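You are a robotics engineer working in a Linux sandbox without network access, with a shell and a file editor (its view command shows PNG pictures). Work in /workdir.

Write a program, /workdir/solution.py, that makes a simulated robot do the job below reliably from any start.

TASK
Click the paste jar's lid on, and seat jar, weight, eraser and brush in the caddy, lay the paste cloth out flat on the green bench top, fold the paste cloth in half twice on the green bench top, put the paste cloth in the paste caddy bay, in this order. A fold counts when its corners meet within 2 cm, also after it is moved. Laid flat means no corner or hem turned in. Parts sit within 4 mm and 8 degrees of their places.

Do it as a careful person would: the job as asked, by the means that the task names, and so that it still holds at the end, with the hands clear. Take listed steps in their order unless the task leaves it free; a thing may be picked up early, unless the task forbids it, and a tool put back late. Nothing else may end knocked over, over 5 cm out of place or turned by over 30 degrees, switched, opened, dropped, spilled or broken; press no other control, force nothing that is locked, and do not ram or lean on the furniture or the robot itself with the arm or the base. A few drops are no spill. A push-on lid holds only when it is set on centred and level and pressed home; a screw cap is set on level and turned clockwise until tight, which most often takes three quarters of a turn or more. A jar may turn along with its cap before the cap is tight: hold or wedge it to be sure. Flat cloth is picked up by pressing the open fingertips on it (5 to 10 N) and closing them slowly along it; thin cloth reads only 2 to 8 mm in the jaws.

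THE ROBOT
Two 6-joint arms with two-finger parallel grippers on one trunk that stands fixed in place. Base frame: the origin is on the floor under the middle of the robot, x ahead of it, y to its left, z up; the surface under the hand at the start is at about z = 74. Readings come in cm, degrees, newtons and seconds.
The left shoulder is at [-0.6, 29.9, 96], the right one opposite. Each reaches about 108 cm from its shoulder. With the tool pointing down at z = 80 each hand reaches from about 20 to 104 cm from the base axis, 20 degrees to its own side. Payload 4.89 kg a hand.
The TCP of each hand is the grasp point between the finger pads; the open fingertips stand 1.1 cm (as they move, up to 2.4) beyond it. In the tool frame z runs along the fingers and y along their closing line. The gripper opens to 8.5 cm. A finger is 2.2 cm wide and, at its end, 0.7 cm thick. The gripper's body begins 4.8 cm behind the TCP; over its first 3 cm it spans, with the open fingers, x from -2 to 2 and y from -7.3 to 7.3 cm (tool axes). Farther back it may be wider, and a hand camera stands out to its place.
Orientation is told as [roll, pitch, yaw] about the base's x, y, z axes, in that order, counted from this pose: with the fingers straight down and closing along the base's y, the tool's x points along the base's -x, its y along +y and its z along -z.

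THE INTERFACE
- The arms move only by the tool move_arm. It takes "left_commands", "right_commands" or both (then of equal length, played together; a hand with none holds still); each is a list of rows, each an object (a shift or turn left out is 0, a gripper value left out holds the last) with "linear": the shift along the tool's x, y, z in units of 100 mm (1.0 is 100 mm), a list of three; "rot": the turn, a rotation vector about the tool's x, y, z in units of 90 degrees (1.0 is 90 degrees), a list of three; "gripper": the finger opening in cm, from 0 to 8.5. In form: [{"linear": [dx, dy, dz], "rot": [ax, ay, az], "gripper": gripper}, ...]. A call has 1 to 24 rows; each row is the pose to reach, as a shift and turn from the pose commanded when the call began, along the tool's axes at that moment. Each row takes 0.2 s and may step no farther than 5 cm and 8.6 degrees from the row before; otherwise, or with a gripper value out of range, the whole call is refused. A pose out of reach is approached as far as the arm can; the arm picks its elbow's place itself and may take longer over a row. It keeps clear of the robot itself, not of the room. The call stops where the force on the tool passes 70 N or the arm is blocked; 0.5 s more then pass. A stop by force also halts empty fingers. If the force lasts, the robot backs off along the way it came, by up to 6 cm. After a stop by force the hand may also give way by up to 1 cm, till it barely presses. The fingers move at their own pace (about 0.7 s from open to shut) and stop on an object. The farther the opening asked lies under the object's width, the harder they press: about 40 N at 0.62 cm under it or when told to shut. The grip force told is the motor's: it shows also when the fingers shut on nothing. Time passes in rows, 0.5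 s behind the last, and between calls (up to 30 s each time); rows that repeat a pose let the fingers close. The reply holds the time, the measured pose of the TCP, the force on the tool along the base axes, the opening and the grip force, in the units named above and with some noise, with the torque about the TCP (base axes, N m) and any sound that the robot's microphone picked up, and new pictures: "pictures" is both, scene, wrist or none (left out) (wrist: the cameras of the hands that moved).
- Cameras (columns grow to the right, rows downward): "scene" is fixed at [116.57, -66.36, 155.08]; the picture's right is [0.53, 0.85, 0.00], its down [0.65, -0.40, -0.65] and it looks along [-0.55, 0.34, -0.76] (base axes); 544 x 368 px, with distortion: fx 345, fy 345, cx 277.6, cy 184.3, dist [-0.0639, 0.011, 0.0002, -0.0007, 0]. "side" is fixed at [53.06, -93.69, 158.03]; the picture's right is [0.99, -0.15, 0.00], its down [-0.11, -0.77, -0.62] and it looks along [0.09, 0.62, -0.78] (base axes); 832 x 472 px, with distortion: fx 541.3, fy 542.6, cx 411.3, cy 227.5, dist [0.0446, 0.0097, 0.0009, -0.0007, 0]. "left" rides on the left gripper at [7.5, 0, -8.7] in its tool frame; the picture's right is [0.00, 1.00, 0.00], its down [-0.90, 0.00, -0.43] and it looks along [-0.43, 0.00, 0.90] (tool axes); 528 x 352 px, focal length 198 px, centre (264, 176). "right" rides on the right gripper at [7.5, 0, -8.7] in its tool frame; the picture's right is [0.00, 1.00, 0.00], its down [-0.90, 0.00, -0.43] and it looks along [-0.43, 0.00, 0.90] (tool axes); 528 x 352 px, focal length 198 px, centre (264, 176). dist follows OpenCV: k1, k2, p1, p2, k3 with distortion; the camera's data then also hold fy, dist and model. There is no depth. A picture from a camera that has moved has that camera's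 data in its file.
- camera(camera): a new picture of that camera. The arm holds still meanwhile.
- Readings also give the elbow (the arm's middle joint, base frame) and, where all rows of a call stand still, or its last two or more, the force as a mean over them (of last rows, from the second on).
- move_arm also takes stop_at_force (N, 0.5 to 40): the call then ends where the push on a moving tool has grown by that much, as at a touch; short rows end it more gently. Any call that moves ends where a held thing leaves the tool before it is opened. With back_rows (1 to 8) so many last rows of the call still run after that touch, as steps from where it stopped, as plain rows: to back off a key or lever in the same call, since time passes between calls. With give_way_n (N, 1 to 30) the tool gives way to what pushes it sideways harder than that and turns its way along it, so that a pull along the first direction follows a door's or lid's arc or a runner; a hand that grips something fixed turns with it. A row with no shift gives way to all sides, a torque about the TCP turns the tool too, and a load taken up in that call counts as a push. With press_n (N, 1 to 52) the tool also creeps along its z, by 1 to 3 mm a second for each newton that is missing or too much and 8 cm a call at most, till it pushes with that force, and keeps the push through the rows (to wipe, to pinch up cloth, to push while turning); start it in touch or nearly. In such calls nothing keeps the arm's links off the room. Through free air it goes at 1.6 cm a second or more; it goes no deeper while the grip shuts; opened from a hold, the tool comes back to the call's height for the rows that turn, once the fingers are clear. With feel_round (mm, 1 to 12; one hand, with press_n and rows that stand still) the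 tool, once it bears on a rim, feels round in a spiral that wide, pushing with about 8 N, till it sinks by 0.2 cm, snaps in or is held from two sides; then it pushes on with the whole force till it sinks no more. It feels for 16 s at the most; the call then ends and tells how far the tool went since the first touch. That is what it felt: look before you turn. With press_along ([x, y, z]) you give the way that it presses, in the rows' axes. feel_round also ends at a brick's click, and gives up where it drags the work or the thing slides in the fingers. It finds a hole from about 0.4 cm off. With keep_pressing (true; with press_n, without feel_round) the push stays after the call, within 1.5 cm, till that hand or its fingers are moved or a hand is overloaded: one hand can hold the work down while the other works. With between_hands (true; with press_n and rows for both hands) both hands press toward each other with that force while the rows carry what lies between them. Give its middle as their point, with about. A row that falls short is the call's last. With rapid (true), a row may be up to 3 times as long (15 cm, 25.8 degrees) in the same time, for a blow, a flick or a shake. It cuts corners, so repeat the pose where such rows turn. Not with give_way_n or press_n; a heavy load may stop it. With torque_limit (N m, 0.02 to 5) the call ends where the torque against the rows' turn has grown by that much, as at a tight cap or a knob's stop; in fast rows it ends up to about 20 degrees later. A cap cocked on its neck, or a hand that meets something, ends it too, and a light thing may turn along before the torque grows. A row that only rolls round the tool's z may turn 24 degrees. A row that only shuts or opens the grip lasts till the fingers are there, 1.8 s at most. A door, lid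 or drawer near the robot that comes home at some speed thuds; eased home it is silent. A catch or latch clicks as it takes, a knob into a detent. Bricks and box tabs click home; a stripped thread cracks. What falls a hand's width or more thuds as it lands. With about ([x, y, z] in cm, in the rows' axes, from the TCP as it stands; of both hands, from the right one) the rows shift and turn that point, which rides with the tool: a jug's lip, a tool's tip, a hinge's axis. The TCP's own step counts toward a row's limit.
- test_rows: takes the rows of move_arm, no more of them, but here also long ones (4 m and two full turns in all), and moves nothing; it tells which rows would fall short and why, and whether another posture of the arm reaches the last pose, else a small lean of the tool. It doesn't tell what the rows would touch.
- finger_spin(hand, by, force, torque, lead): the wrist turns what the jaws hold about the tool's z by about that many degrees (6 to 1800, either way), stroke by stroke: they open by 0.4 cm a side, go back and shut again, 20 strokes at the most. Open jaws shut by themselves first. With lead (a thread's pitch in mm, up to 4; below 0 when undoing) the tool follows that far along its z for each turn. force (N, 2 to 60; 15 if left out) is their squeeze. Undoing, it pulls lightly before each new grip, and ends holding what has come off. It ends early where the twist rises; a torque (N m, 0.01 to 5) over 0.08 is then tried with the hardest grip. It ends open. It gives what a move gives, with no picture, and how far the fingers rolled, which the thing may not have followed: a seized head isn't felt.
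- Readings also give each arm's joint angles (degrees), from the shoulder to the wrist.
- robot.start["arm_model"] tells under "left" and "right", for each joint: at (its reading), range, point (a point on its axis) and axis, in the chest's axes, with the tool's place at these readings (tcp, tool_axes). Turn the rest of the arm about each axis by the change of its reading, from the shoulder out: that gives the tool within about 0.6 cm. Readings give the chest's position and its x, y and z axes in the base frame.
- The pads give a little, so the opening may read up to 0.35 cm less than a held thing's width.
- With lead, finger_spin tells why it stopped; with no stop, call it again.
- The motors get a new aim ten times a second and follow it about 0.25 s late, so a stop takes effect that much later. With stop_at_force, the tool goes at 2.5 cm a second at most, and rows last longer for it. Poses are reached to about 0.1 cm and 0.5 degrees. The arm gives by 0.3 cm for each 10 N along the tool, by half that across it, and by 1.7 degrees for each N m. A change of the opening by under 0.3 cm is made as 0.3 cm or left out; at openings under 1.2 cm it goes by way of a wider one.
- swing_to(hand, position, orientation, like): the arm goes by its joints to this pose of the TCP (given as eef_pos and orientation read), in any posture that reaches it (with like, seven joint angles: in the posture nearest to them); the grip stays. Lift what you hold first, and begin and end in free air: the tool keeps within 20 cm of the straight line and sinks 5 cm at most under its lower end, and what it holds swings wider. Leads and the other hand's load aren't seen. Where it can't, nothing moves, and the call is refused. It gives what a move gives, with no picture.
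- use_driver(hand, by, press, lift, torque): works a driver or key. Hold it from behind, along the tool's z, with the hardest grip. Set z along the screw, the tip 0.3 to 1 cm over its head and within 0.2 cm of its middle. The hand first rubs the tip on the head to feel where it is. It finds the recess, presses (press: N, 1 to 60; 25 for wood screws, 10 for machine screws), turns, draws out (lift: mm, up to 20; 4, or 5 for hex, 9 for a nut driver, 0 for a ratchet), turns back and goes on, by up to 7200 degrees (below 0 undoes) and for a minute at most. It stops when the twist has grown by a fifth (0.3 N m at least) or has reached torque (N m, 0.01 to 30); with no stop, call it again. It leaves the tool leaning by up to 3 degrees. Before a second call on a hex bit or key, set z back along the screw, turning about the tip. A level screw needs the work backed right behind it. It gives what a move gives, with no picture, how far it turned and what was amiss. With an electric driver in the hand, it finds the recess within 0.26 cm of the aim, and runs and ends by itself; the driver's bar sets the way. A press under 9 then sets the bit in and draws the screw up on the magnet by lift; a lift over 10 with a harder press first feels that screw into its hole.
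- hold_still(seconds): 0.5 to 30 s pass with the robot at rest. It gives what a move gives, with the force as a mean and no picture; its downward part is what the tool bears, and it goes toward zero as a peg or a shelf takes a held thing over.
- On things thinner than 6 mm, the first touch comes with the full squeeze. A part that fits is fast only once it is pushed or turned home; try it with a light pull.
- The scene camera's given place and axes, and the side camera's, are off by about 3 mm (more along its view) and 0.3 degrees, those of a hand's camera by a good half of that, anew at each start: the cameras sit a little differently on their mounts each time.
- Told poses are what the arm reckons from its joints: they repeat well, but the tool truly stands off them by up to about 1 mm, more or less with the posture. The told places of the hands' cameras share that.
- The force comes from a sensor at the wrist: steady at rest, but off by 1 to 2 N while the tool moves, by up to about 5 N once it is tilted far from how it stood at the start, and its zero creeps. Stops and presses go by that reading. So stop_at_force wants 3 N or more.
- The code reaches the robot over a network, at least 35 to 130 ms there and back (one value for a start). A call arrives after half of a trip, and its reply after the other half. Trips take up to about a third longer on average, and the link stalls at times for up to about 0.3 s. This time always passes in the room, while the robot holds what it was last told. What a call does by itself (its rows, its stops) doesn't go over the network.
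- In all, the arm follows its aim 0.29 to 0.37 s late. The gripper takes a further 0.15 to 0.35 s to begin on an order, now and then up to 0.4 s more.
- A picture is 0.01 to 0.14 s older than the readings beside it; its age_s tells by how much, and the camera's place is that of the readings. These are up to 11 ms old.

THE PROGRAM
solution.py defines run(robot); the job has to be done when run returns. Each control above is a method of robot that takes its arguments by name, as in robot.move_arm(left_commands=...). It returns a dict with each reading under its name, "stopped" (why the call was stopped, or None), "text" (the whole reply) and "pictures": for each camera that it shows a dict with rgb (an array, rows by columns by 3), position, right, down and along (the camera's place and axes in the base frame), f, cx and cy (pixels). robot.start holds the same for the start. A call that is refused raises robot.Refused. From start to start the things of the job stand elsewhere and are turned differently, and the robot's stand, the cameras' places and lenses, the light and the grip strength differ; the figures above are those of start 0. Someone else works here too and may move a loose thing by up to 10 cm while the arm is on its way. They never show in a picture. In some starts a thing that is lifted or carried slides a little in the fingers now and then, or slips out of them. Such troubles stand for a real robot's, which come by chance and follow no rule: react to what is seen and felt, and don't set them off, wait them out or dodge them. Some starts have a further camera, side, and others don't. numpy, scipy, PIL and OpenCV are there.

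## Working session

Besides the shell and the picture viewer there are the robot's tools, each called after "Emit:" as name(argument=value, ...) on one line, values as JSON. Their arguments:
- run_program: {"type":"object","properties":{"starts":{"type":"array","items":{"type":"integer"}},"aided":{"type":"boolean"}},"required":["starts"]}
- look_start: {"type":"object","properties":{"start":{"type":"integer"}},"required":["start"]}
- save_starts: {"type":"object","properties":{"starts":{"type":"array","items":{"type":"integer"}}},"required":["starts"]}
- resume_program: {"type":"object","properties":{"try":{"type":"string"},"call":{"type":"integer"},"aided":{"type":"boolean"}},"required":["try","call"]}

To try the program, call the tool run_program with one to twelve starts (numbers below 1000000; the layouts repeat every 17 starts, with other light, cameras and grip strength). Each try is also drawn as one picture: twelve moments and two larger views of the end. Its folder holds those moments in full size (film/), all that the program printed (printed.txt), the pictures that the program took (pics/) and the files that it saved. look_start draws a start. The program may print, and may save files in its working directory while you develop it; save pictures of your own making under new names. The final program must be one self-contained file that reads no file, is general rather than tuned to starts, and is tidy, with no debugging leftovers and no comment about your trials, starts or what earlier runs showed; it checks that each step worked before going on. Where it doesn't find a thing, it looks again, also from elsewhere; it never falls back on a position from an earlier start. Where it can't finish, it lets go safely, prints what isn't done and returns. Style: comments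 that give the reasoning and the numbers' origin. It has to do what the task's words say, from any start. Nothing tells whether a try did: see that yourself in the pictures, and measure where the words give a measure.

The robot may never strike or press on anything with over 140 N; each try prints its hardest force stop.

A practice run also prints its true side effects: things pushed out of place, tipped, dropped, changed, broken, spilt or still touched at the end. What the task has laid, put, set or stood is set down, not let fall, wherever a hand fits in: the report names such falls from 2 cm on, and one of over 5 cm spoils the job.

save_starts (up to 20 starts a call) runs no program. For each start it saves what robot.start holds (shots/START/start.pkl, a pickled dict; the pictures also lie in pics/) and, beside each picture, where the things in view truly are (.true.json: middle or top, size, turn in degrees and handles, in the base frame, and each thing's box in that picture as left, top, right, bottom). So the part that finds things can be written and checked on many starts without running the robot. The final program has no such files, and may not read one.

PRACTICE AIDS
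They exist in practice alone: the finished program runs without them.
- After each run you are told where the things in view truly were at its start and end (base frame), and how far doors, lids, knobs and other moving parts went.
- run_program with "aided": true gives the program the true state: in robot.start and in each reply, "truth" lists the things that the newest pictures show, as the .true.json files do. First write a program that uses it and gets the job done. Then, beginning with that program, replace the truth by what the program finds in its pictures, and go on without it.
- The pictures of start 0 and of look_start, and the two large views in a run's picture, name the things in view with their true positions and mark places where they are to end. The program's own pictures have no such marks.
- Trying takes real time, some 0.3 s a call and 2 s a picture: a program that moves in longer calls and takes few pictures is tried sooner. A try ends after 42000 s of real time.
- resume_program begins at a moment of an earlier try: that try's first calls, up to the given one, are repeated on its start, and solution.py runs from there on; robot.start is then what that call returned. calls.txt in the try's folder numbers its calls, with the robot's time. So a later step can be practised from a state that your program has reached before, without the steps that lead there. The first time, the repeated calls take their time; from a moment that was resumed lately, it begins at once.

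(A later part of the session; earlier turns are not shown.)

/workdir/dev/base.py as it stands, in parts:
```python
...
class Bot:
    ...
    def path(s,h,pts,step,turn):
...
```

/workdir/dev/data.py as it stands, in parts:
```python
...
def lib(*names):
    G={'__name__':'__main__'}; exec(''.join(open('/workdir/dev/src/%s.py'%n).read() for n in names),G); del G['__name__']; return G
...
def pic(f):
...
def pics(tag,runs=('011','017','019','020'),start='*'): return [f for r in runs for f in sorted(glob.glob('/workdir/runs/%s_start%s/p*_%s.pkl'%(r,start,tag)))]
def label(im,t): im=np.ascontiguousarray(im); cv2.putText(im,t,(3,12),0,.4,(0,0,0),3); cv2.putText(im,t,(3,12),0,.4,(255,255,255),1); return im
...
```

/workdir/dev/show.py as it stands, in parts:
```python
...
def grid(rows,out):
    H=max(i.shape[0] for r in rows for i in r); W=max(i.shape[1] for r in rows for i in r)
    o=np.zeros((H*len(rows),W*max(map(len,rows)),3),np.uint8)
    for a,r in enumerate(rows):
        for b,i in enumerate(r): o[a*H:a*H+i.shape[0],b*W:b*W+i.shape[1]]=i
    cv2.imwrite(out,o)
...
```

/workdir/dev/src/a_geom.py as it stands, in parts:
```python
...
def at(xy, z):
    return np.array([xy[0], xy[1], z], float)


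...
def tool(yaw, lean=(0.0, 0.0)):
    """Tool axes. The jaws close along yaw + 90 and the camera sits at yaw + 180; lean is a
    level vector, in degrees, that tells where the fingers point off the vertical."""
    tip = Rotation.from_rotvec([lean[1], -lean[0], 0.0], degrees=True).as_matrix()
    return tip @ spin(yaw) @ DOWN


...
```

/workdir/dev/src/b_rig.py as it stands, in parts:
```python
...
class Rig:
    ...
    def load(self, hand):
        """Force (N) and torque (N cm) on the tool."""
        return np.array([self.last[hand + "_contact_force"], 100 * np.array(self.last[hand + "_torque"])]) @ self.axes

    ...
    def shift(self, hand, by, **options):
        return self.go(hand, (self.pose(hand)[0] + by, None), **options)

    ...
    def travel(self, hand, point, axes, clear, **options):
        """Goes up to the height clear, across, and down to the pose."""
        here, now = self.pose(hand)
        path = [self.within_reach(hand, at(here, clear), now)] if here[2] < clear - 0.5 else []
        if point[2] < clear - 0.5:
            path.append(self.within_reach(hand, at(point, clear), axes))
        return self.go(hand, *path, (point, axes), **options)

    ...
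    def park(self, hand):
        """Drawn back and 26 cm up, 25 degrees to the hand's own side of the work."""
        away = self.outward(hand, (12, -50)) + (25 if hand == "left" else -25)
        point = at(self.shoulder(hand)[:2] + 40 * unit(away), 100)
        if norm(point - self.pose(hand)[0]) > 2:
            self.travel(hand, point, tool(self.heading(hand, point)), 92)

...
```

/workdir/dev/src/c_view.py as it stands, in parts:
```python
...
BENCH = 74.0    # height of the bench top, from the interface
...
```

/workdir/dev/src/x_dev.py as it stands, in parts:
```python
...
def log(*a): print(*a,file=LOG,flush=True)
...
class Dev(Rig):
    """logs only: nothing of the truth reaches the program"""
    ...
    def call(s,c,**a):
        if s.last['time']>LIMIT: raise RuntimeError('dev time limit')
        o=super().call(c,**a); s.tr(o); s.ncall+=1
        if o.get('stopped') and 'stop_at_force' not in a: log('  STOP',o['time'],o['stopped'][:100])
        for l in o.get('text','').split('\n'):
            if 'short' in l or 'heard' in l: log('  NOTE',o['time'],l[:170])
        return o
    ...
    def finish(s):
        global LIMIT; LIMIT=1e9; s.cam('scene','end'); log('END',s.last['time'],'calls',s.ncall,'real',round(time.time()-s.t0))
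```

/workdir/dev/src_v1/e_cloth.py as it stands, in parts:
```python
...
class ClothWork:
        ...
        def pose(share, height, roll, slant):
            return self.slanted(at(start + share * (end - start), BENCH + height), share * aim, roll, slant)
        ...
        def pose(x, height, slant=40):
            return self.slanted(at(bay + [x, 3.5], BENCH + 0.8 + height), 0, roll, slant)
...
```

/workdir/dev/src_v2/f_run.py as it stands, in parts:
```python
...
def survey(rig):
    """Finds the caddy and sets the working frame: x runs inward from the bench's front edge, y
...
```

View /workdir/dev/m1.png

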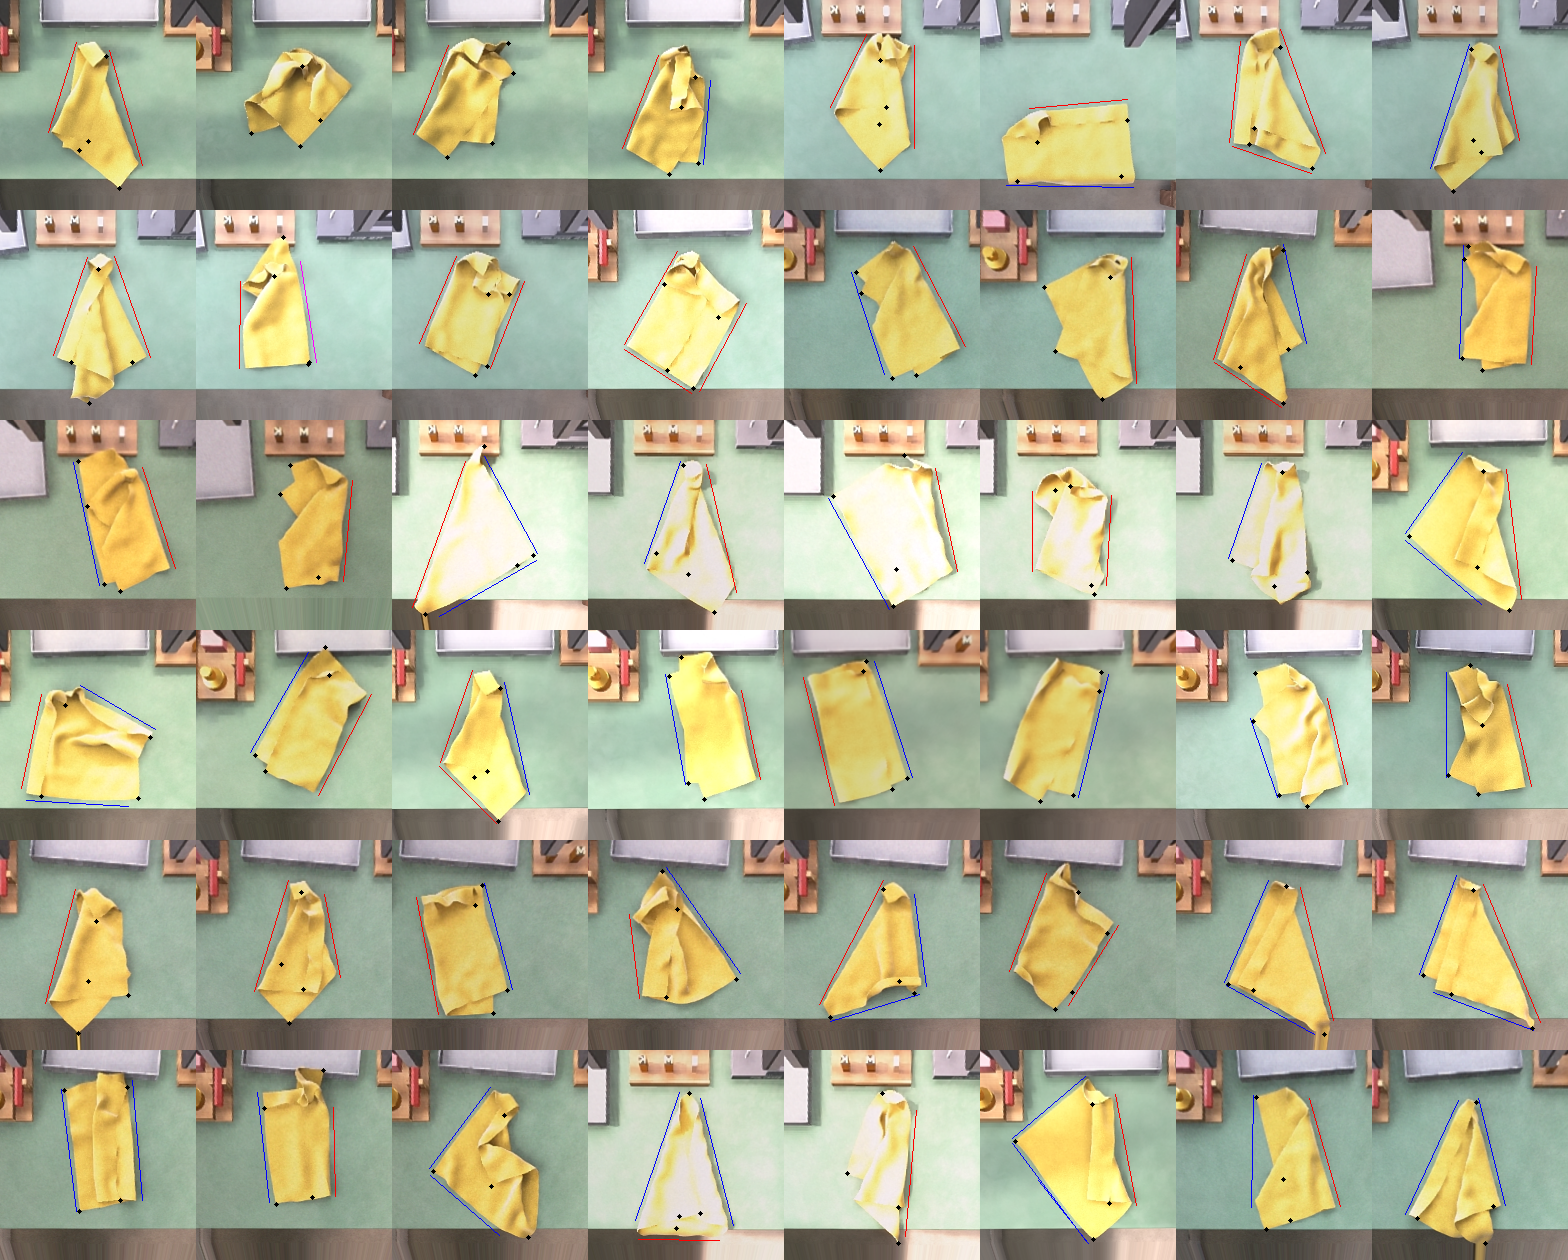

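```bash
cd /workdir
cat > dev/e_level.py <<'E'
def run(robot):
    rig=Dev(robot); survey(rig); rig.park('left'); h='right'
    def st(t):
        p,R=rig.pose(h); F,T=rig.load(h); log(t,'t',rig.last['time'],'tilt %.2f'%np.degrees(np.arcsin(R[2,1])),p.round(2),'F',F.round(1),'T',(T@R).round(1))
    for tilt,gw,pn,rows in ((0,0,4,3),(3,0,4,3),(1,0,4,3),(.5,0,4,3),(1,0,10,3),(3,1,8,5),(3,1,14,5),(-3,2,14,5)):
        rig.travel(h,at([10,-70],BENCH+3),tool(0,(0,tilt)),BENCH+3,grip=8.5); st('free %s %s %s'%(tilt,gw,pn))
        rig.shift(h,[0,0,-2.8],step=1,stop_at_force=3.5); st('  touch')
        for _ in range(2):
            try: o=rig.call('move_arm',right_commands=[{}]*rows,press_n=pn,**({'give_way_n':gw} if gw else {})); st('  press')
            except Trouble as t: log(t)
    rig.finish()
E
sed -i '/exp_fold2(self/d' dev/src/e_cloth.py; ./mk.sh /workdir/dev/e_level.py; cat mk.sh
```

```text
#!/bin/bash
# ./mk.sh -> dev build with logging; ./mk.sh final -> clean build
cd /workdir/dev/src
if [ "$1" = final ]; then cat a_geom.py b_rig.py c_view.py c_fit.py d_things.py d_parts.py e_cloth.py f_run.py | grep -v '#D$' > /workdir/solution.py
else cat a_geom.py b_rig.py c_view.py c_fit.py d_things.py d_parts.py e_cloth.py x_dev.py f_run.py "$@" > /workdir/solution.py; fi
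cd /workdir; python3 -m py_compile solution.py; python3 -m pyflakes solution.py 2>/dev/null | head
```

Emit:
run_program(starts=[11], aided=true)

```text
start 11: the program ran to its end; ended at 49 s after 39 calls; force stops 0; side effects: none; picture: runs/027_start11/film.png
truly, at the start (base frame, cm): paste jar middle [78.1, 46.5, 76.4], turned 8.0 degrees; brass weight middle [77.4, 13.6, 76.1], turned -84.0 degrees; eraser middle [78.0, 54.3, 75.4], turned 62.0 degrees; paste brush middle [72.6, 29.0, 74.6], turned 178.0 degrees; jar lid middle [79.2, 28.6, 74.6], turned -168.0 degrees; paste cloth middle [97.9, 9.7, 75.9], its own corners [[92.8, 16.7, 74.5], [91.2, 1.0, 74.5], [97.6, 1.7, 77.3], [104.6, 14.0, 74.1]], 37% lying open; green bench top top [103.0, -4.0, 74.0], turned -90.0 degrees; paste caddy bay top [95.0, 45.1, 74.8], turned -90.0 degrees; second right window handle middle [68.6, 72.8, 117.7], turned to 0.0 degrees (shut 0.0, open 90.0)
truly, at the end (base frame, cm): paste jar middle [78.1, 46.5, 76.4], turned 8.0 degrees; brass weight middle [77.4, 13.6, 76.1], turned -84.0 degrees; eraser middle [78.0, 54.3, 75.4], turned 62.0 degrees; paste brush middle [72.6, 29.0, 74.6], turned 178.0 degrees; jar lid middle [79.2, 28.6, 74.6], turned -168.0 degrees; paste cloth middle [97.9, 9.7, 75.9], its own corners [[92.8, 16.7, 74.5], [91.2, 1.0, 74.5], [97.6, 1.7, 77.3], [104.6, 14.0, 74.1]], 37% lying open; green bench top top [103.0, -4.0, 74.0], turned -90.0 degrees; paste caddy bay top [95.0, 45.1, 74.8], turned -90.0 degrees; type spacer middle [94.7, -16.8, 75.8], turned -90.0 degrees; letter m block middle [94.7, -12.0, 76.0], turned -90.0 degrees; type chase middle [96.5, -32.4, 75.5], turned -90.0 degrees; letter e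 block middle [99.5, -16.8, 76.0], turned -90.0 degrees; letter k block middle [94.7, -7.2, 76.0], turned -90.0 degrees; type board middle [99.5, -12.0, 74.6], turned -90.0 degrees; letter r block middle [99.5, -12.0, 76.0], turned -90.0 degrees; letter o block middle [99.5, -7.2, 76.0], turned -90.0 degrees
truly, parts that move: second right window handle turns from 0 (shut) to 90 (open) degrees: 0 at the start, 0 to 0 on the way, 0 at the end
```

```bash
cd /workdir; cat runs/027_start11/log.txt | cut -c1-140
```

```text
free 0 0 4 t 5.9 tilt 0.20 [ 10.04 -70.01  77.02] F [ 0.2 -0.6 -0.5] T [-7.  4.  0.]
  touch t 7.7 tilt 0.10 [ 10.03 -69.97  75.13] F [1.3 0.2 1.6] T [-3. 12.  0.]
  press t 9.0 tilt 0.10 [ 10.03 -69.97  75.12] F [-0.1 -0.2  5.2] T [ 3. 15. -1.]
  press t 10.2 tilt 0.10 [ 10.03 -69.97  75.12] F [0.  0.  5.3] T [ 4. 17. -1.]
free 3 0 4 t 11.3 tilt 2.80 [  9.96 -70.01  76.88] F [ 1.3 -0.4  0.3] T [-5.  19.   0.9]
  touch t 12.9 tilt 2.70 [  9.96 -70.01  75.35] F [0.5 0.3 1.4] T [ 0.  13.   0.6]
  press t 14.2 tilt 2.60 [  9.96 -70.03  75.33] F [ 0.1 -0.2  3.9] T [17.  13.9  2.6]
  press t 15.5 tilt 2.60 [  9.96 -70.03  75.33] F [ 0.3 -0.3  4. ] T [16.  16.9  1.8]
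free 1 0 4 t 16.5 tilt 1.40 [ 10.06 -69.96  76.82] F [0.5 0.  0.3] T [1.  8.  0.2]
  touch t 18.2 tilt 1.20 [ 10.03 -69.98  75.24] F [0.9 0.8 1.3] T [ 8.  14.  -0.7]
  press t 19.4 tilt 1.10 [ 10.03 -70.01  75.2 ] F [0.2 0.5 4.1] T [28.  10.9  2.3]
  press t 20.7 tilt 1.00 [ 10.03 -70.    75.2 ] F [-0.   0.7  4.2] T [29.   8.9  2.2]
free 0.5 0 4 t 21.8 tilt 0.80 [ 10.02 -69.99  76.87] F [0.7 0.2 0.1] T [ 4.  10.   1.1]
  touch t 23.5 tilt 0.70 [ 10.02 -69.95  75.19] F [ 1.  -0.2  0.8] T [-5.  12.  -1.9]
  press t 24.8 tilt 0.50 [ 10.03 -69.97  75.16] F [ 0.2 -0.9  4.7] T [ 9.  15.   1.1]
  press t 26.1 tilt 0.50 [ 10.03 -69.96  75.17] F [ 0.7 -0.5  3.4] T [ 6.  15.   1.1]
free 1 0 10 t 27.1 tilt 1.20 [  9.93 -70.01  76.87] F [ 0.5 -0.6  0. ] T [-7.   7.   0.2]
  touch t 28.8 tilt 1.10 [  9.94 -70.    75.22] F [1.5 0.4 1.4] T [ 2.  19.  -1.6]
  press t 30.1 tilt 0.50 [  9.94 -70.06  75.15] F [-1.  -1.8  9.3] T [41.1 21.8  3.1]
  press t 31.4 tilt 0.30 [  9.94 -70.04  75.13] F [-1.5 -2.4 11.2] T [52.1 25.7  7. ]
free 3 1 8 t 32.4 tilt 4.00 [ 10.06 -69.94  76.55] F [ 0.4 -0.1 -0.2] T [0.  7.  0.5]
  touch t 33.9 tilt 3.90 [ 10.06 -69.97  75.44] F [0.4 0.3 0.9] T [ 1.  12.  -0.2]
  press t 35.6 tilt 2.70 [ 10.06 -70.1   75.29] F [ 1.2 -1.6  7.6] T [33.   3.1 -3.9]
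  press t 37.3 tilt 1.50 [ 10.05 -70.12  75.17] F [-0.7 -1.2  7. ] T [31.1 14.7  6.4]
free 3 1 14 t 38.3 tilt 3.40 [  9.97 -69.88  76.7 ] F [0.6 0.4 0.1] T [ 6.9 10.1 -0.4]
  touch t 39.9 tilt 3.30 [  9.98 -69.92  75.38] F [ 0.7 -0.8  0.7] T [-9.   8.1 -2.5]
  press t 41.6 tilt 0.60 [ 10.01 -70.01  75.11] F [ 1.5 -2.5 10.5] T [47.  12.  -0.8]
  press t 43.2 tilt 0.30 [ 10.01 -69.98  75.09] F [ 1.9 -0.7 12.7] T [-9.  4.  1.]
free -3 2 14 t 44.3 tilt -3.40 [  9.8  -69.98  76.38] F [1.7 0.4 0.3] T [ 7.  24.1  0.6]
  touch t 45.7 tilt -3.20 [  9.84 -70.04  75.4 ] F [ 2.1 -1.2  2.5] T [-18.   27.   -0.6]
  press t 47.4 tilt -1.60 [  9.84 -69.79  75.12] F [ 2.   3.4 10.5] T [-37.   25.9  -0.7]
  press t 49.1 tilt -0.60 [  9.86 -69.78  75.04] F [-0.   1.2 15.3] T [-5.  30.   0.7]
END 49.1 calls 39 real 169
```

```bash
cd /workdir; grep -E "^(half|down|FOLD1)" runs/026_start{218,215,204,325}/log.txt | cut -c10-230; cat dev/src/d_things.py
```

```text
start218/log.txt:half [([3.8, -23.0], 27), ([3.8, -49.1], 6)] | [[9.4 -22.7 6.2] [2.1 -23.6 0.1] [3.9 -49.0 0.1] [9.0 -47.6 5.5]] 0.59 6.5
start218/log.txt:down | [[4.3 -23.8 2.7] [1.9 -24.1 0.1] [2.7 -49.4 0.1] [3.9 -48.8 1.9]] 0.52 2.8
start218/log.txt:FOLD1 [13.5 26.8] | [[3.7 -23.5 0.4] [1.8 -24.0 0.2] [2.7 -49.4 0.1] [3.8 -48.9 0.3]] 0.52 1.7
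start215/log.txt:half [([4.1, -47.3], -1), ([4.9, -72.8], -14)] | [[4.5 -47.8 0.1] [5.0 -72.5 0.4] [8.7 -71.9 6.2] [8.5 -47.8 6.3]] 0.55 6.3
start215/log.txt:half [([4.1, -47.3], -3), ([4.9, -72.6], -14)] | [[4.5 -47.8 0.1] [5.0 -72.5 0.4] [6.1 -72.0 4.9] [5.9 -47.7 5.2]] 0.5 5.2
start215/log.txt:half [([3.8, -47.5], -1), ([4.4, -72.4], -14)] | [[4.3 -47.7 0.1] [4.8 -72.6 0.4] [8.7 -72.0 6.0] [8.4 -47.8 6.3]] 0.55 6.3
start215/log.txt:half [([3.8, -47.5], -1), ([4.9, -72.8], -16)] | [[4.3 -47.7 0.1] [4.8 -72.6 0.4] [6.2 -72.0 5.0] [6.0 -47.8 5.1]] 0.51 5.1
start215/log.txt:half [([4.1, -47.3], -5), ([4.4, -72.6], -12)] | [[4.4 -47.8 0.1] [4.8 -72.7 0.3] [8.7 -71.9 6.1] [8.4 -47.7 6.3]] 0.55 6.3
start215/log.txt:half [([3.8, -47.5], -6), ([4.4, -72.6], -15)] | [[4.4 -47.8 0.1] [4.8 -72.7 0.3] [6.2 -72.0 5.0] [5.9 -47.8 5.1]] 0.51 5.1
start204/log.txt:half [([5.4, -21.9], 14), ([4.8, -47.2], 1)] | [[5.4 -22.2 0.1] [4.7 -47.2 0.7] [9.3 -47.7 5.4] [9.5 -22.5 6.2]] 0.55 6.3
start204/log.txt:down | [[5.4 -22.2 0.1] [4.7 -47.2 0.7] [5.2 -47.6 1.7] [5.9 -22.5 2.6]] 0.51 2.6
start204/log.txt:FOLD1 [13.2 26. ] | [[5.4 -22.2 0.1] [4.7 -47.4 0.4] [5.2 -47.6 0.4] [5.2 -22.3 0.3]] 0.51 1.4
start325/log.txt:half [([4.1, -48.7], -6), ([2.9, -74.4], 2)] | [[4.3 -49.1 0.1] [3.5 -74.5 0.1] [9.9 -74.8 5.3] [8.7 -49.5 6.1]] 0.56 6.1
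start325/log.txt:down | [[4.3 -49.1 0.1] [3.3 -74.4 0.3] [4.9 -74.6 1.6] [4.6 -49.2 2.6]] 0.51 2.6
start325/log.txt:FOLD1 [13.3 26.2] | [[4.2 -49.1 0.1] [3.3 -74.4 0.2] [4.0 -74.3 0.4] [3.9 -49.1 0.5]] 0.51 1.4
# ---------------------------------------------------------------- the things

# All sizes are measured from close pictures. The caddy's origin is the middle of its bay;
# its pockets lie in a row on the bay's right, and the brush's forks beyond them.
BAY_WALL = box((-10.6, 10.6), (-10.4, 10.4), 2.8)
CADDY = np.concatenate([
    BAY_WALL, box((-10, 10), (-9.8, 9.8), 2.8),
    box((-10.6, 10.6), (-20.7, 10.4), 0, foot=True, step=1),
    *[line(a, b, z) for z, y0, y1 in ((2.0, -17.5, -10.4), (0.8, -20.7, -17.5))
      for a, b in (((-10.6, y1), (-10.6, y0)), ((-10.6, y0), (10.6, y0)), ((10.6, y0), (10.6, y1)))],
    ring(2.6, 2.0, centre=(6.8, -13.97)), ring(2.08, 2.0, centre=(-7.16, -13.97)),
    box((-1.84, 1.3), (-16.05, -11.89), 2.0)])
TRAY = np.concatenate([box((-10, 10), (-11.3, 11.3), 1.8), box((-9.7, 9.7), (-11, 11), 1.8),
                       box((-10, 10), (-11.3, 11.3), 0, foot=True, step=1)])


def find_caddy(shot):
    """The caddy's pose and the share of its edges found. A wooden oblong of its size with
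    other colours around it is a first guess; the edges decide."""
    ahead = on_level(shot, np.array([shot["cx"], shot["cy"]]), BENCH).round()
    plan = Plan(shot, ahead - 80, ahead + 80, BENCH + 1.5, 1)
    red, blue, _ = tints_off_bench(plan.rgb, plan.seen)
    wood = np.float32(plan.seen & (red > 0.5 * np.percentile(red[plan.seen], 97)) & (blue > -0.35))
    grid, guesses = np.moveaxis(np.mgrid[-24:25, -24:25], 0, -1), []
    for turn in range(-90, 90, 4):
        outside = (np.abs(turned(grid, -turn)) - [10.6, 15.55]).max(-1)
        body, rim = outside < 0, (outside > 1) & (outside < 4)
        scores = cv2.filter2D(wood, -1, body / body.sum() - rim / rim.sum(), borderType=cv2.BORDER_CONSTANT)
        middle = plan.low + np.unravel_index(scores.argmax(), scores.shape)
        guesses.append((scores.max(), [*middle + turned([0, 5.15], turn), BENCH, turn]))
    guesses.sort(key=lambda guess: -guess[0])
    return max((fit(shot, CADDY, np.array(guess), 2.5, 4, rows=1000) for _, guess in guesses[:8:2]),
               key=lambda found: found[1])


def front_edge(shots, low, high, rows=1000):
    """The x at y = 0 and the turn of the bench's front edge, sought within a box: going inward,
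    the picture turns green and light there. Medians pass over whatever hides a part of it."""
    points = []
    for shot in shots:
        plan = Plan(shot, low, high, BENCH, 10, rows)
        red, _, light = tints(ndimage.gaussian_filter(plan.rgb, (2, 5, 0)))
        step = ndimage.gaussian_filter1d(light - 3 * red, 3, 0, order=1)
        step[~ndimage.binary_erosion(plan.seen, iterations=8)] = 0
        points += [(plan.x[column.argmax(), 0], y) for y, column in zip(plan.y[0, ::5], step.T[::5]) if column.max() > 0.01]
    if len(points) < 40:
        raise Trouble("the bench's front edge is not to be seen")
    slope, x = siegelslopes(*np.transpose(points))
    return x, -np.degrees(np.arctan(slope))


@dataclass
class Part:
    name: str
    shape: np.ndarray       # its edges, turned as it lies in the caddy, the origin at its foot
    height: float
    colour: Callable        # of its top, from the tints relative to the bench
    width: float = 0        # between the jaws
    tips: float = 0         # height of the fingertips over its foot, clear of the pocket's rim
    seat: tuple = ()        # where its foot belongs in the caddy
    turns: tuple = ()       # the turns at which it looks the same; none if it is round


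def is_blue(red, blue, light):
    return (blue > 0.3) & (red < 0.25)


LID = Part("lid", np.concatenate([ring(2.6, 1.15), ring(2.6, 0, foot=True)]), 1.2, is_blue, 5.2, 0.2)
OPEN_JAR = Part("jar", np.concatenate([ring(2.4, 4.8), ring(2.5, 0.1, foot=True)]), 4.8,
                lambda red, blue, light: (abs(red - 0.24) < 0.15) & (abs(blue - 0.1) < 0.2) & (light > -0.2))
JAR = Part("jar", np.concatenate([ring(2.6, 5.25), ring(2.5, 0.1, foot=True)]), 5.3, is_blue,
           5.2, 3.1, (6.8, -13.97, 0.8))
WEIGHT = Part("weight", np.concatenate([ring(2, 2.3), ring(1.05, 4.3)[::2], ring(2, 0.05, foot=True)]), 4.3,
              lambda red, blue, light: (blue < -0.3) & (red > 0.2), 4.0, 1.4, (-7.16, -13.97, 0.8))
ERASER = Part("eraser", np.concatenate([box((-1.5, 1.5), (-2, 2), z, z < 1, 0.3) for z in (2.75, 0.05)]), 2.8,
              lambda red, blue, light: (red > 0.1) & (blue > -0.03) & (light > -0.8),
              4.0, 1.5, (-0.27, -13.97, 0.8), (0, 180))
# The red handle reaches from -8.5 to 3 cm; ferrule and bristles point toward the jar.
BRUSH = Part("brush", np.concatenate([*[line((-8.5, y), (3, y), 0.65) for y in (-0.7, 0.7)],
                                      *[line((x, -0.6), (x, 0.6), 0.8, step=0.15) for x in (-8.5, 3, 5.5, 8.5)]]),
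             1.3, lambda red, blue, light: (red > 0.45) & (blue > -0.08) & (light < red - 0.55),
             1.5, 0.2, (0, -19.1, 2.2), (0,))


def brush_slip(shot, spine):
    """How far the held brush has shifted along itself, by where its handle shows between the
    fingers. spine gives the points of its top at distances from its middle, as they should be."""
    marks, slips = np.arange(-12, 12, 0.2), np.arange(-10, 10, 0.2)
    pixels = project(shot, spine(marks))
    red = BRUSH.colour(*sample(np.dstack(tints_off_bench(shot["rgb"] + 1.0)), pixels).T)
    handle = np.abs(marks - slips[:, None] + 2.75) < 5.75
    return slips[((red != handle) & (pixels[:, 1] > 0)).sum(1).argmin()]


FOUND = 0.4     # a part with clear bench all round scores about 0.8


class Sight:
    """A hand's picture, sorted by colour into the green bench and the things on it."""

    def __init__(self, shot):
        self.shot = shot
        self.tints = tints_off_bench(shot["rgb"][:FINGER_ROW] + 1.0)
        self.things = (self.tints[0] > 0.12) | (np.abs(self.tints[1]) > 0.25)

    def outline_of(self, part, pose):
        return cv2.convexHull(np.int32(project(self.shot, placed(part.shape, pose)).clip(-500, 1000)))

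    def body(self, part, pose):
        return cv2.fillConvexPoly(np.zeros(self.things.shape, np.uint8), self.outline_of(part, pose), 1)

    def shows(self, part, pose):
        """Whether the part's colour fills a good share of its outline at this pose."""
        body = self.body(part, pose) > 0
        return body.any() and part.colour(*self.tints)[body].mean() > 0.3

    def match(self, part, pose):
        """Shifts the part's outline by up to 2 cm to where it is filled with a thing of the right
        colour and has bench around it. Returns a score from 0 to 1 and the pose."""
        body = self.body(part, pose)
        if body.sum() < 0.9 * cv2.contourArea(self.outline_of(part, pose)) or not body.any():
            return 0, pose
        rim = cv2.dilate(body, np.ones((9, 9), np.uint8)) - body
        left, top, width, height = cv2.boundingRect(rim | body)
        reach = round(2 * self.shot["f"] / norm(self.shot["position"] - pose[:3]))

        def mean(image, mask):
            window = np.pad(image, reach, "edge")[top:top + height + 2 * reach, left:left + width + 2 * reach]
            mask = np.float32(mask[top:top + height, left:left + width])
            return cv2.matchTemplate(np.float32(window), mask / mask.sum(), cv2.TM_CCORR)

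        scores = (mean(self.things, body) ** 2 - mean(self.things, rim)) * np.minimum(
            mean(part.colour(*self.tints), body) / 0.45, 1)
        middle = pose[:3] + [0, 0, part.height / 2]
        shift = np.array(np.unravel_index(scores.argmax(), scores.shape)[::-1]) - reach
        moved = on_level(self.shot, project(self.shot, middle) + shift, middle[2])
        return scores.max(), np.array([*moved, *pose[2:]])

    def guesses(self, part):
        """Poses that would explain the patches of a part's colour on the bench's front half."""
        labels, _ = ndimage.label(ndimage.binary_erosion(part.colour(*self.tints)))
        for label in np.flatnonzero(np.bincount(labels.ravel())[1:] > 15) + 1:
            spot = on_level(self.shot, np.argwhere(labels == label)[:, ::-1] + 0.5, BENCH + 0.7 * part.height)
            spread, ways = np.linalg.eigh(np.cov(spot.T))
            centre, way = spot.mean(0), ways[:, 1]
            if spread[1] > 25 or not (-1 < centre[0] < 40 and -70 < centre[1] < 20):
                continue
            if part is BRUSH:
                yield from (np.array([*(centre + 2.75 * way), BENCH, bearing(way)]) for way in (way, -way))
            else:
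                yield from (np.array([*centre, BENCH, turn]) for turn in (range(0, 180, 10) if part.turns else [0]))

    def find(self, part, near=None):
        """A score from 0 to 1 and the pose, fitted to the edges, of a part on the bench."""
        matches = [self.match(part, guess) for guess in (self.guesses(part) if near is None else [near])]
        score, pose = max(matches, key=lambda match: match[0], default=(0, None))
        if score < FOUND:
            return score, pose
        return score, settle(Edges(self.shot), part.shape, self.match(part, pose)[1], 10 if part.turns else 0)[0]

    def clutter(self, part, pose):
        """Places within 10 cm of a part where something else is on the bench."""
        others = ndimage.binary_opening(self.things) & (cv2.dilate(self.body(part, pose), np.ones((9, 9), np.uint8)) == 0)
        places = on_level(self.shot, np.argwhere(others)[::3, ::-1] + 0.5, BENCH + 1.5)
        return places[(np.linalg.norm(places - pose[:2], axis=1) < 10) & (places[:, 0] > 1.5)]
```

```bash
cd /workdir; cat dev/src/d_parts.py; grep -B6 -A3 -E "^TROUBLE the (jar|weight|lid|eraser|brush)" runs/026_start*/log.txt | cut -c15-150
```

```text
# ---------------------------------------------------------------- the parts

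CARRY = 87      # TCP height at which the foot of the held jar passes over all that stands about


@dataclass
class Hold:
    """How a part sits in the jaws."""
    part: Part
    yaw: float      # of the tool, from the part's own turn
    lean: float     # about the closing line, and kept throughout so that the part stays upright
    width: float
    turn: float     # how the part is to be turned at its goal
    slip: float = 0     # how far the part has shifted along its x in the jaws

    def on(self, pose):
        """The tool's pose for a pose of the part. The pads' point 0.6 cm behind the tips is on the
        part's axis, and their lower corner, 1.1 cm aside, is at the height part.tips."""
        yaw = pose[3] + self.yaw
        axes = tool(yaw, self.lean * unit(yaw))
        height = self.part.tips + 1.1 * abs(axes[2, 0]) - 0.6 * axes[2, 2]
        return pose[:3] + at(-self.slip * unit(pose[3]), height) - (tip_length(self.width) - 0.6) * axes[:, 2], axes

    def finger_room(self, pose, clutter):
        """The least distance from the opened fingers, 2.5 cm out with their links, to clutter."""
        off = np.abs(turned(clutter - pose[:2], -pose[3] - self.yaw)) - [1.1, self.width / 2 + 2.5]
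        return np.linalg.norm(np.maximum(off, 0), axis=1).min(initial=9)


class PartsWork:
    """Closing the jar and seating the parts, with the hand whose shoulder is nearer."""

    def __init__(self, rig, caddy):
        self.rig, self.caddy = rig, caddy
        self.hand = rig.nearer(self.seat_of(JAR))
        self.held = None        # the hold on the part in the jaws
        self.origin = None      # where on the bench that part was found

    def seat_of(self, part):
        return np.array([*placed(np.array([part.seat]), self.caddy)[0], self.caddy[3]])

    def look(self, pose, distance, axes=None):
        return self.rig.look(self.hand, pose[:3] + [0, 0, 1.5], distance, axes, None if self.held else 8.5)

    # -- finding

    def seek(self, part):
        """Looks along the bench's front, then from over the part until two looks agree."""
        self.rig.tag='seek_'+part.name  #D
        for yaw in (0, 50, -50):
            views = (Sight(self.look(np.array([12, y, BENCH]), 36, tool(yaw))).find(part) for y in (-8, -36))
            score, pose = max(views, key=lambda view: view[0])
            for _ in range(3):
                if score < FOUND:
                    break
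                self.rig.tag='over_'+part.name  #D
                before, sight = pose, Sight(self.look(pose, 28))
                score, pose = sight.find(part)
                if score >= FOUND and norm(pose[:2] - before[:2]) < 1.2:
                    return pose, sight
            log('seek again',part.name,round(score,2))  #D
        raise Trouble(f"the {part.name} was not found")

    def measure(self, part, pose, axes):
        """A last, close look, with the tool turned as it will be at the part: what error the
        camera has left is then the same at the part and at its goal."""
        self.rig.tag='close_'+part.name  #D
        score, seen = Sight(self.look(pose, 27 if part is BRUSH else 20, axes)).find(part, pose)
        self.rig.err(part.name,seen,score)  #D
        if score < FOUND or norm(seen[:2] - pose[:2]) > 1:
            raise Trouble(f"the {part.name} has been moved")
        return seen

    def measure_caddy(self, part, axes):
        self.rig.tag='caddy_'+part.name  #D
        for _ in range(3):
            shot = self.look(self.seat_of(part), 21, axes)
            if part is BRUSH:
                self.check_brush(shot)
            pose, share = fit(shot, CADDY, self.caddy, 1.2, 3)
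            self.rig.err('caddy',pose,share)  #D
            if share > 0.5:
                self.caddy = pose
                return
            self.caddy = find_caddy(self.look(self.caddy, 45))[0]
        raise Trouble("the caddy was not found again")

    def check_brush(self, shot):
        """The jaws centre the other parts, but the brush can be held anywhere along its handle."""
        point, axes = self.held.on(np.zeros(4))
        here, now = self.rig.pose(self.hand)
        slip = brush_slip(shot, lambda x: here + (np.outer(x, [1, 0, 0]) + [0, 0, BRUSH.height] - point) @ axes @ now.T)
        log('slip',round(slip,1))  #D
        if abs(slip) > 1.2:
            self.held.slip += slip
            raise Trouble("the brush is not held by its middle")

    # -- handling

    def choose_hold(self, part, pose, goal, clutter):
        """The hold with the least lean that reaches both places, given room for the fingers. The
        eraser may be taken by its narrow sides too, though that is tight between its neighbours."""
        rig, hand, options = self.rig, self.hand, []
        grips = [(yaw, part.width, 0) for yaw in range(0, 360, 180 if part.turns else 15)]
        grips += [(yaw, 3.0, 12) for yaw in (90, 270) if part is ERASER]
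        for yaw, width, cost in grips:
            for turn in part.turns or [rig.outward(hand, goal) - goal[3] - yaw]:
                for lean in range(-30, 31, 3):
                    hold = Hold(part, yaw, lean, width, turn)
                    ends = [hold.on(pose + [0, 0, 4, 0]), hold.on(goal + [0, 0, 4, turn])]
                    rolls = [abs(rig.roll(hand, *end)) for end in ends]
                    if max(rolls) < 168 and all(rig.stretch(hand, *end) < rig.SPAN for end in ends):
                        options.append((cost + abs(lean) + 0.03 * sum(rolls) + 4 * rig.window_excess(hand, *ends[0])
                                        + 25 * max(0, 1 - hold.finger_room(pose, clutter)), hold))
        if not options:
            raise Trouble(f"the {part.name} is out of reach")
        return min(options, key=lambda option: option[0])[1]

    def over(self, hold, pose, by):
        """Goes across at the carrying height, and down to a little over a pose of the part."""
        point, axes = hold.on(pose)
        self.rig.go(self.hand, *[self.rig.within_reach(self.hand, at(p, CARRY), a) for p, a in (self.rig.pose(self.hand), (point, axes))],
                    (point + [0, 0, max(by, 4)], axes), (point + [0, 0, by], axes),
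                    grip=None if self.held else hold.width + 1.6)

    def take(self, hold, pose):
        rig, hand, part = self.rig, self.hand, hold.part
        self.over(hold, pose, part.height - part.tips + 0.7)
        rig.go(hand, hold.on(pose), step=1.5, stop_at_force=8)
        if norm(rig.pose(hand)[0] - hold.on(pose)[0]) > 0.4:
            raise Trouble(f"something is in the way at the {part.name}")
        rig.grip(hand, 0)
        log('took',part.name,rig.width(hand),'hold',round(hold.yaw+pose[3]),hold.lean,round(hold.turn))  #D
        if abs(rig.width(hand) - hold.width) > 0.45:
            raise Trouble(f"the {part.name} was missed")
        self.held = hold
        rig.shift(hand, [0, 0, 4], step=2)

    def pick(self, part, goal):
        pose, sight = self.seek(part)
        hold = self.choose_hold(part, pose, goal, sight.clutter(part, pose))
        self.origin = self.measure(part, pose, hold.on(pose)[1])
        self.take(hold, self.origin)
        return hold

    def lower(self, hold, goal, play=0.5, tries=8):
        """Lowers the part till it bears, and tells whether it is within play of the goal's height.
        The pockets leave under 1 mm, so it may land on a rim: the torque then shows on which
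        side, and it is tried 1 mm to the other. Sliding it there would drag the caddy along."""
        rig, hand = self.rig, self.hand
        point, axes = hold.on(goal)
        to_foot = goal[:3] - point
        self.over(hold, goal, 1.7)
        for _ in range(tries):
            free = rig.load(hand)
            rig.go(hand, (point - [0, 0, 0.6], axes), step=0.3, stop_at_force=4)
            rig.press(hand, 7)
            high = rig.pose(hand)[0][2] - point[2]
            force, torque = rig.load(hand) - free
            torque -= np.cross(to_foot, force)
            side = np.array([-torque[1], torque[0]])
            log('  touch',round(high,2),force.round(1),(side/max(force[2],1)).round(1),rig.offset(hold.part.name))  #D
            if high < play:
                return high > -0.7
            point[:2] -= 0.1 * side / max(norm(side), 1e-6)
            rig.go(hand, (rig.pose(hand)[0] + [0, 0, 0.5], axes), (point + [0, 0, high + 0.5], axes))
        return False

    def release(self):
        """Opens by no more than the neighbours in the caddy allow, and goes straight up."""
        rig, hand = self.rig, self.hand
        rig.grip(hand, min(8.5, max(rig.width(hand), self.held.width if self.held else 0) + 0.9))
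        self.held = None
        rig.rise(hand, 5)

    def put_back(self):
        """Sets down, by touch, whatever is still held where it was taken from."""
        if self.held and self.rig.width(self.hand) > 0.5:
            self.over(self.held, self.origin, 2.5)
            self.rig.go(self.hand, self.held.on(self.origin - [0, 0, 1, 0]), step=0.4, stop_at_force=4)
        self.release()

    # -- the steps

    def close_jar(self):
        """The lid is home when it snaps. The pads slip on it at about 35 N, so a stiffer one gets
        its last push from the shut fingertips. 4.05 cm is its lower rim's height on the jar."""
        rig, hand = self.rig, self.hand
        if rig.snapped:
            return
        jar = self.seek(OPEN_JAR)[0]
        hold = self.pick(LID, jar + [0, 0, 4.05, 0])
        for _ in range(3):
            jar = self.measure(OPEN_JAR, jar, hold.on(jar + [0, 0, 0, hold.turn])[1])
            goal = jar + [0, 0, 4.05, hold.turn]
            self.lower(hold, goal, 0.55, 5)
            rig.press(hand, 30, 4)
            log('  pressed',round(rig.pose(hand)[0][2]-hold.on(goal)[0][2],2),rig.snapped)  #D
            self.release()
            if not rig.snapped:
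                axes = hold.on(goal)[1]
                rig.go(hand, (at(jar, BENCH + JAR.height + 1) - tip_length(0) * axes[:, 2], axes), grip=0)
                rig.shift(hand, [0, 0, -1.5], step=0.4, stop_at_force=4)
                rig.press(hand, 50, 6)
                rig.st(hand,'  pushed')  #D
                rig.rise(hand, 5)
            if rig.snapped:
                return
            self.take(hold, goal)
        raise Trouble("the lid does not snap on")

    def seat(self, part):
        hold = self.pick(part, self.seat_of(part))
        for _ in range(3):
            self.measure_caddy(part, hold.on(self.seat_of(part) + [0, 0, 0, hold.turn])[1])
            goal = self.seat_of(part) + [0, 0, 0, hold.turn]
            if not self.lower(hold, goal):
                break
            self.release()
            self.rig.tag='set_'+part.name  #D
            shot = self.look(goal, 27, hold.on(goal)[1])
            log('SET',part.name,self.rig.offset(part.name))  #D
            if not Sight(shot).shows(part, goal):
                break
            # The pockets fix the other parts' places, but the brush can lie anywhere along its forks.
            seen = fit(shot, part.shape, goal, 2)[0] if part is BRUSH else goal
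            if part is BRUSH: self.rig.err('brush',seen,0)  #D
            if norm(seen[:2] - goal[:2]) < 0.25:
                return
            self.take(hold, seen)
        raise Trouble(f"the {part.name} did not go into its place")


211/log.txt-  touch 0.96 [0.1 0.4 7.1] [ 0.3 -0.9] [-0.08  0.04] z74.8 tilt2
211/log.txt-  touch 0.96 [-1.8  1.3  6.5] [ 0.2 -1.2] [-0.01  0.11] z74.7 tilt3
211/log.txt-  touch 0.95 [-0.4 -0.6  6.3] [1.5 0.9] [-0.01  0.11] z74.8 tilt2
211/log.txt-  touch 0.92 [-1.6 -0.7  6.5] [2.3 0.1] [-0.01  0.11] z74.8 tilt2
211/log.txt-  touch 0.91 [-2.3 -0.8  6.5] [-1.5 -2.1] [-0.15  0.11] z74.8 tilt2
211/log.txt-  touch 0.91 [-0.9  1.3  6.6] [ 1.5 -1.4] [-0.15  0.11] z74.8 tilt2
211/log.txt:TROUBLE the jar did not go into its place
211/log.txt-saw jar q0.90 [-0.01 -0.  ] 
211/log.txt-took jar 5.16 hold 60 0 -16
211/log.txt-saw caddy q0.92 [-0.01  0.05] -0.1

213/log.txt-took jar 5.15 hold 30 0 9
213/log.txt-saw caddy q0.91 [ 0.13 -0.04] -0.1
213/log.txt-  touch -0.0 [-1.4 -0.3  7.4] [ 1.1 -0.7] [ 0.13 -0.03] z74.8 tilt0
213/log.txt-SET jar [ 0.13 -0.03] z74.8 tilt0
213/log.txt-saw weight q0.92 [ 0.06 -0.13] 
213/log.txt-took weight 0.0 hold 60 0 -13
213/log.txt:TROUBLE the weight was missed
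213/log.txt-saw weight q0.93 [ 0.09 -0.06] 
213/log.txt-took weight 3.96 hold 60 0 -13
213/log.txt-saw caddy q0.86 [ 0.13 -0.03] -0.1

215/log.txt-cam right [-0.03  0.02 -0.46 -0.07 -0.12  0.11]
215/log.txt-saw caddy q0.93 [-0.08  0.04] -0.1
215/log.txt-cam left [-0.15  0.04 -0.42 -0.04 -0.08 -0.04]
215/log.txt-frame [0.15 0.48] 0.11 [-57.  -3.] [-57. -87.]
215/log.txt-saw lid q0.92 [-0.08  0.01] 
215/log.txt-took lid 0.0 hold 0 0 4
215/log.txt:TROUBLE the lid was missed
215/log.txt-saw lid q0.90 [-0.16 -0.  ] 
215/log.txt-took lid 5.17 hold 0 0 4
215/log.txt-saw jar q0.89 [-0.25  0.02] 

218/log.txt-took weight 4.0 hold 45 0 -2
218/log.txt-saw caddy q0.86 [-0.01  0.12] 0.3
218/log.txt-  touch 0.02 [-1.4 -0.4  6.4] [ 0.5 -0.3] [0.02 0.04] z74.8 tilt0
218/log.txt-SET weight [0.02 0.04] z74.8 tilt0
218/log.txt-saw eraser q0.77 [0.08 0.07] 0.2
218/log.txt-took eraser 0.0 hold 62 0 0
218/log.txt:TROUBLE the eraser was missed
218/log.txt-saw eraser q0.67 [0.08 0.03] 0.3
218/log.txt-took eraser 2.87 hold 333 0 180
218/log.txt-saw caddy q0.81 [-0.03  0.12] 0.3

314/log.txt-saw caddy q0.79 [0.06 0.06] -0.3
314/log.txt-  touch 0.01 [-1.3 -1.6  6.8] [0.1 1.3] [-0.01  0.11] z74.8 tilt0
314/log.txt-SET eraser [-0.01  0.11] z74.8 tilt0
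314/log.txt-seek again brush 0.56
314/log.txt-seek again brush 0.61
314/log.txt-seek again brush 0.53
314/log.txt:TROUBLE the brush was not found
314/log.txt-seek again brush 0.56
314/log.txt-saw brush q0.67 [0.05 0.  ] -0.2
314/log.txt-took brush 1.48 hold 68 0 0
```

```bash
cd /workdir; cat > dev/t_l.py <<'E'
import sys; sys.path.insert(0,'dev')
from data import *
G=lib('a_geom','c_view')
F=sum([pics('half',['026'],s)[:2] for s in (218,204,215)],[])
def d(f):
    p=pic(f); im=p['rgb'][...,::-1].copy()
    for i,u in enumerate(G['project'](p,p['corners'])): cv2.circle(im,tuple(int(v) for v in u.clip(-999,999)),2,(0,0,255),-1)
    return label(im,p['name'])
grid([[d(f) for f in F[0::2]],[d(f) for f in F[1::2]]],'dev/m1.png')
E
python3 dev/t_l.py
```

```text
(no output)
```

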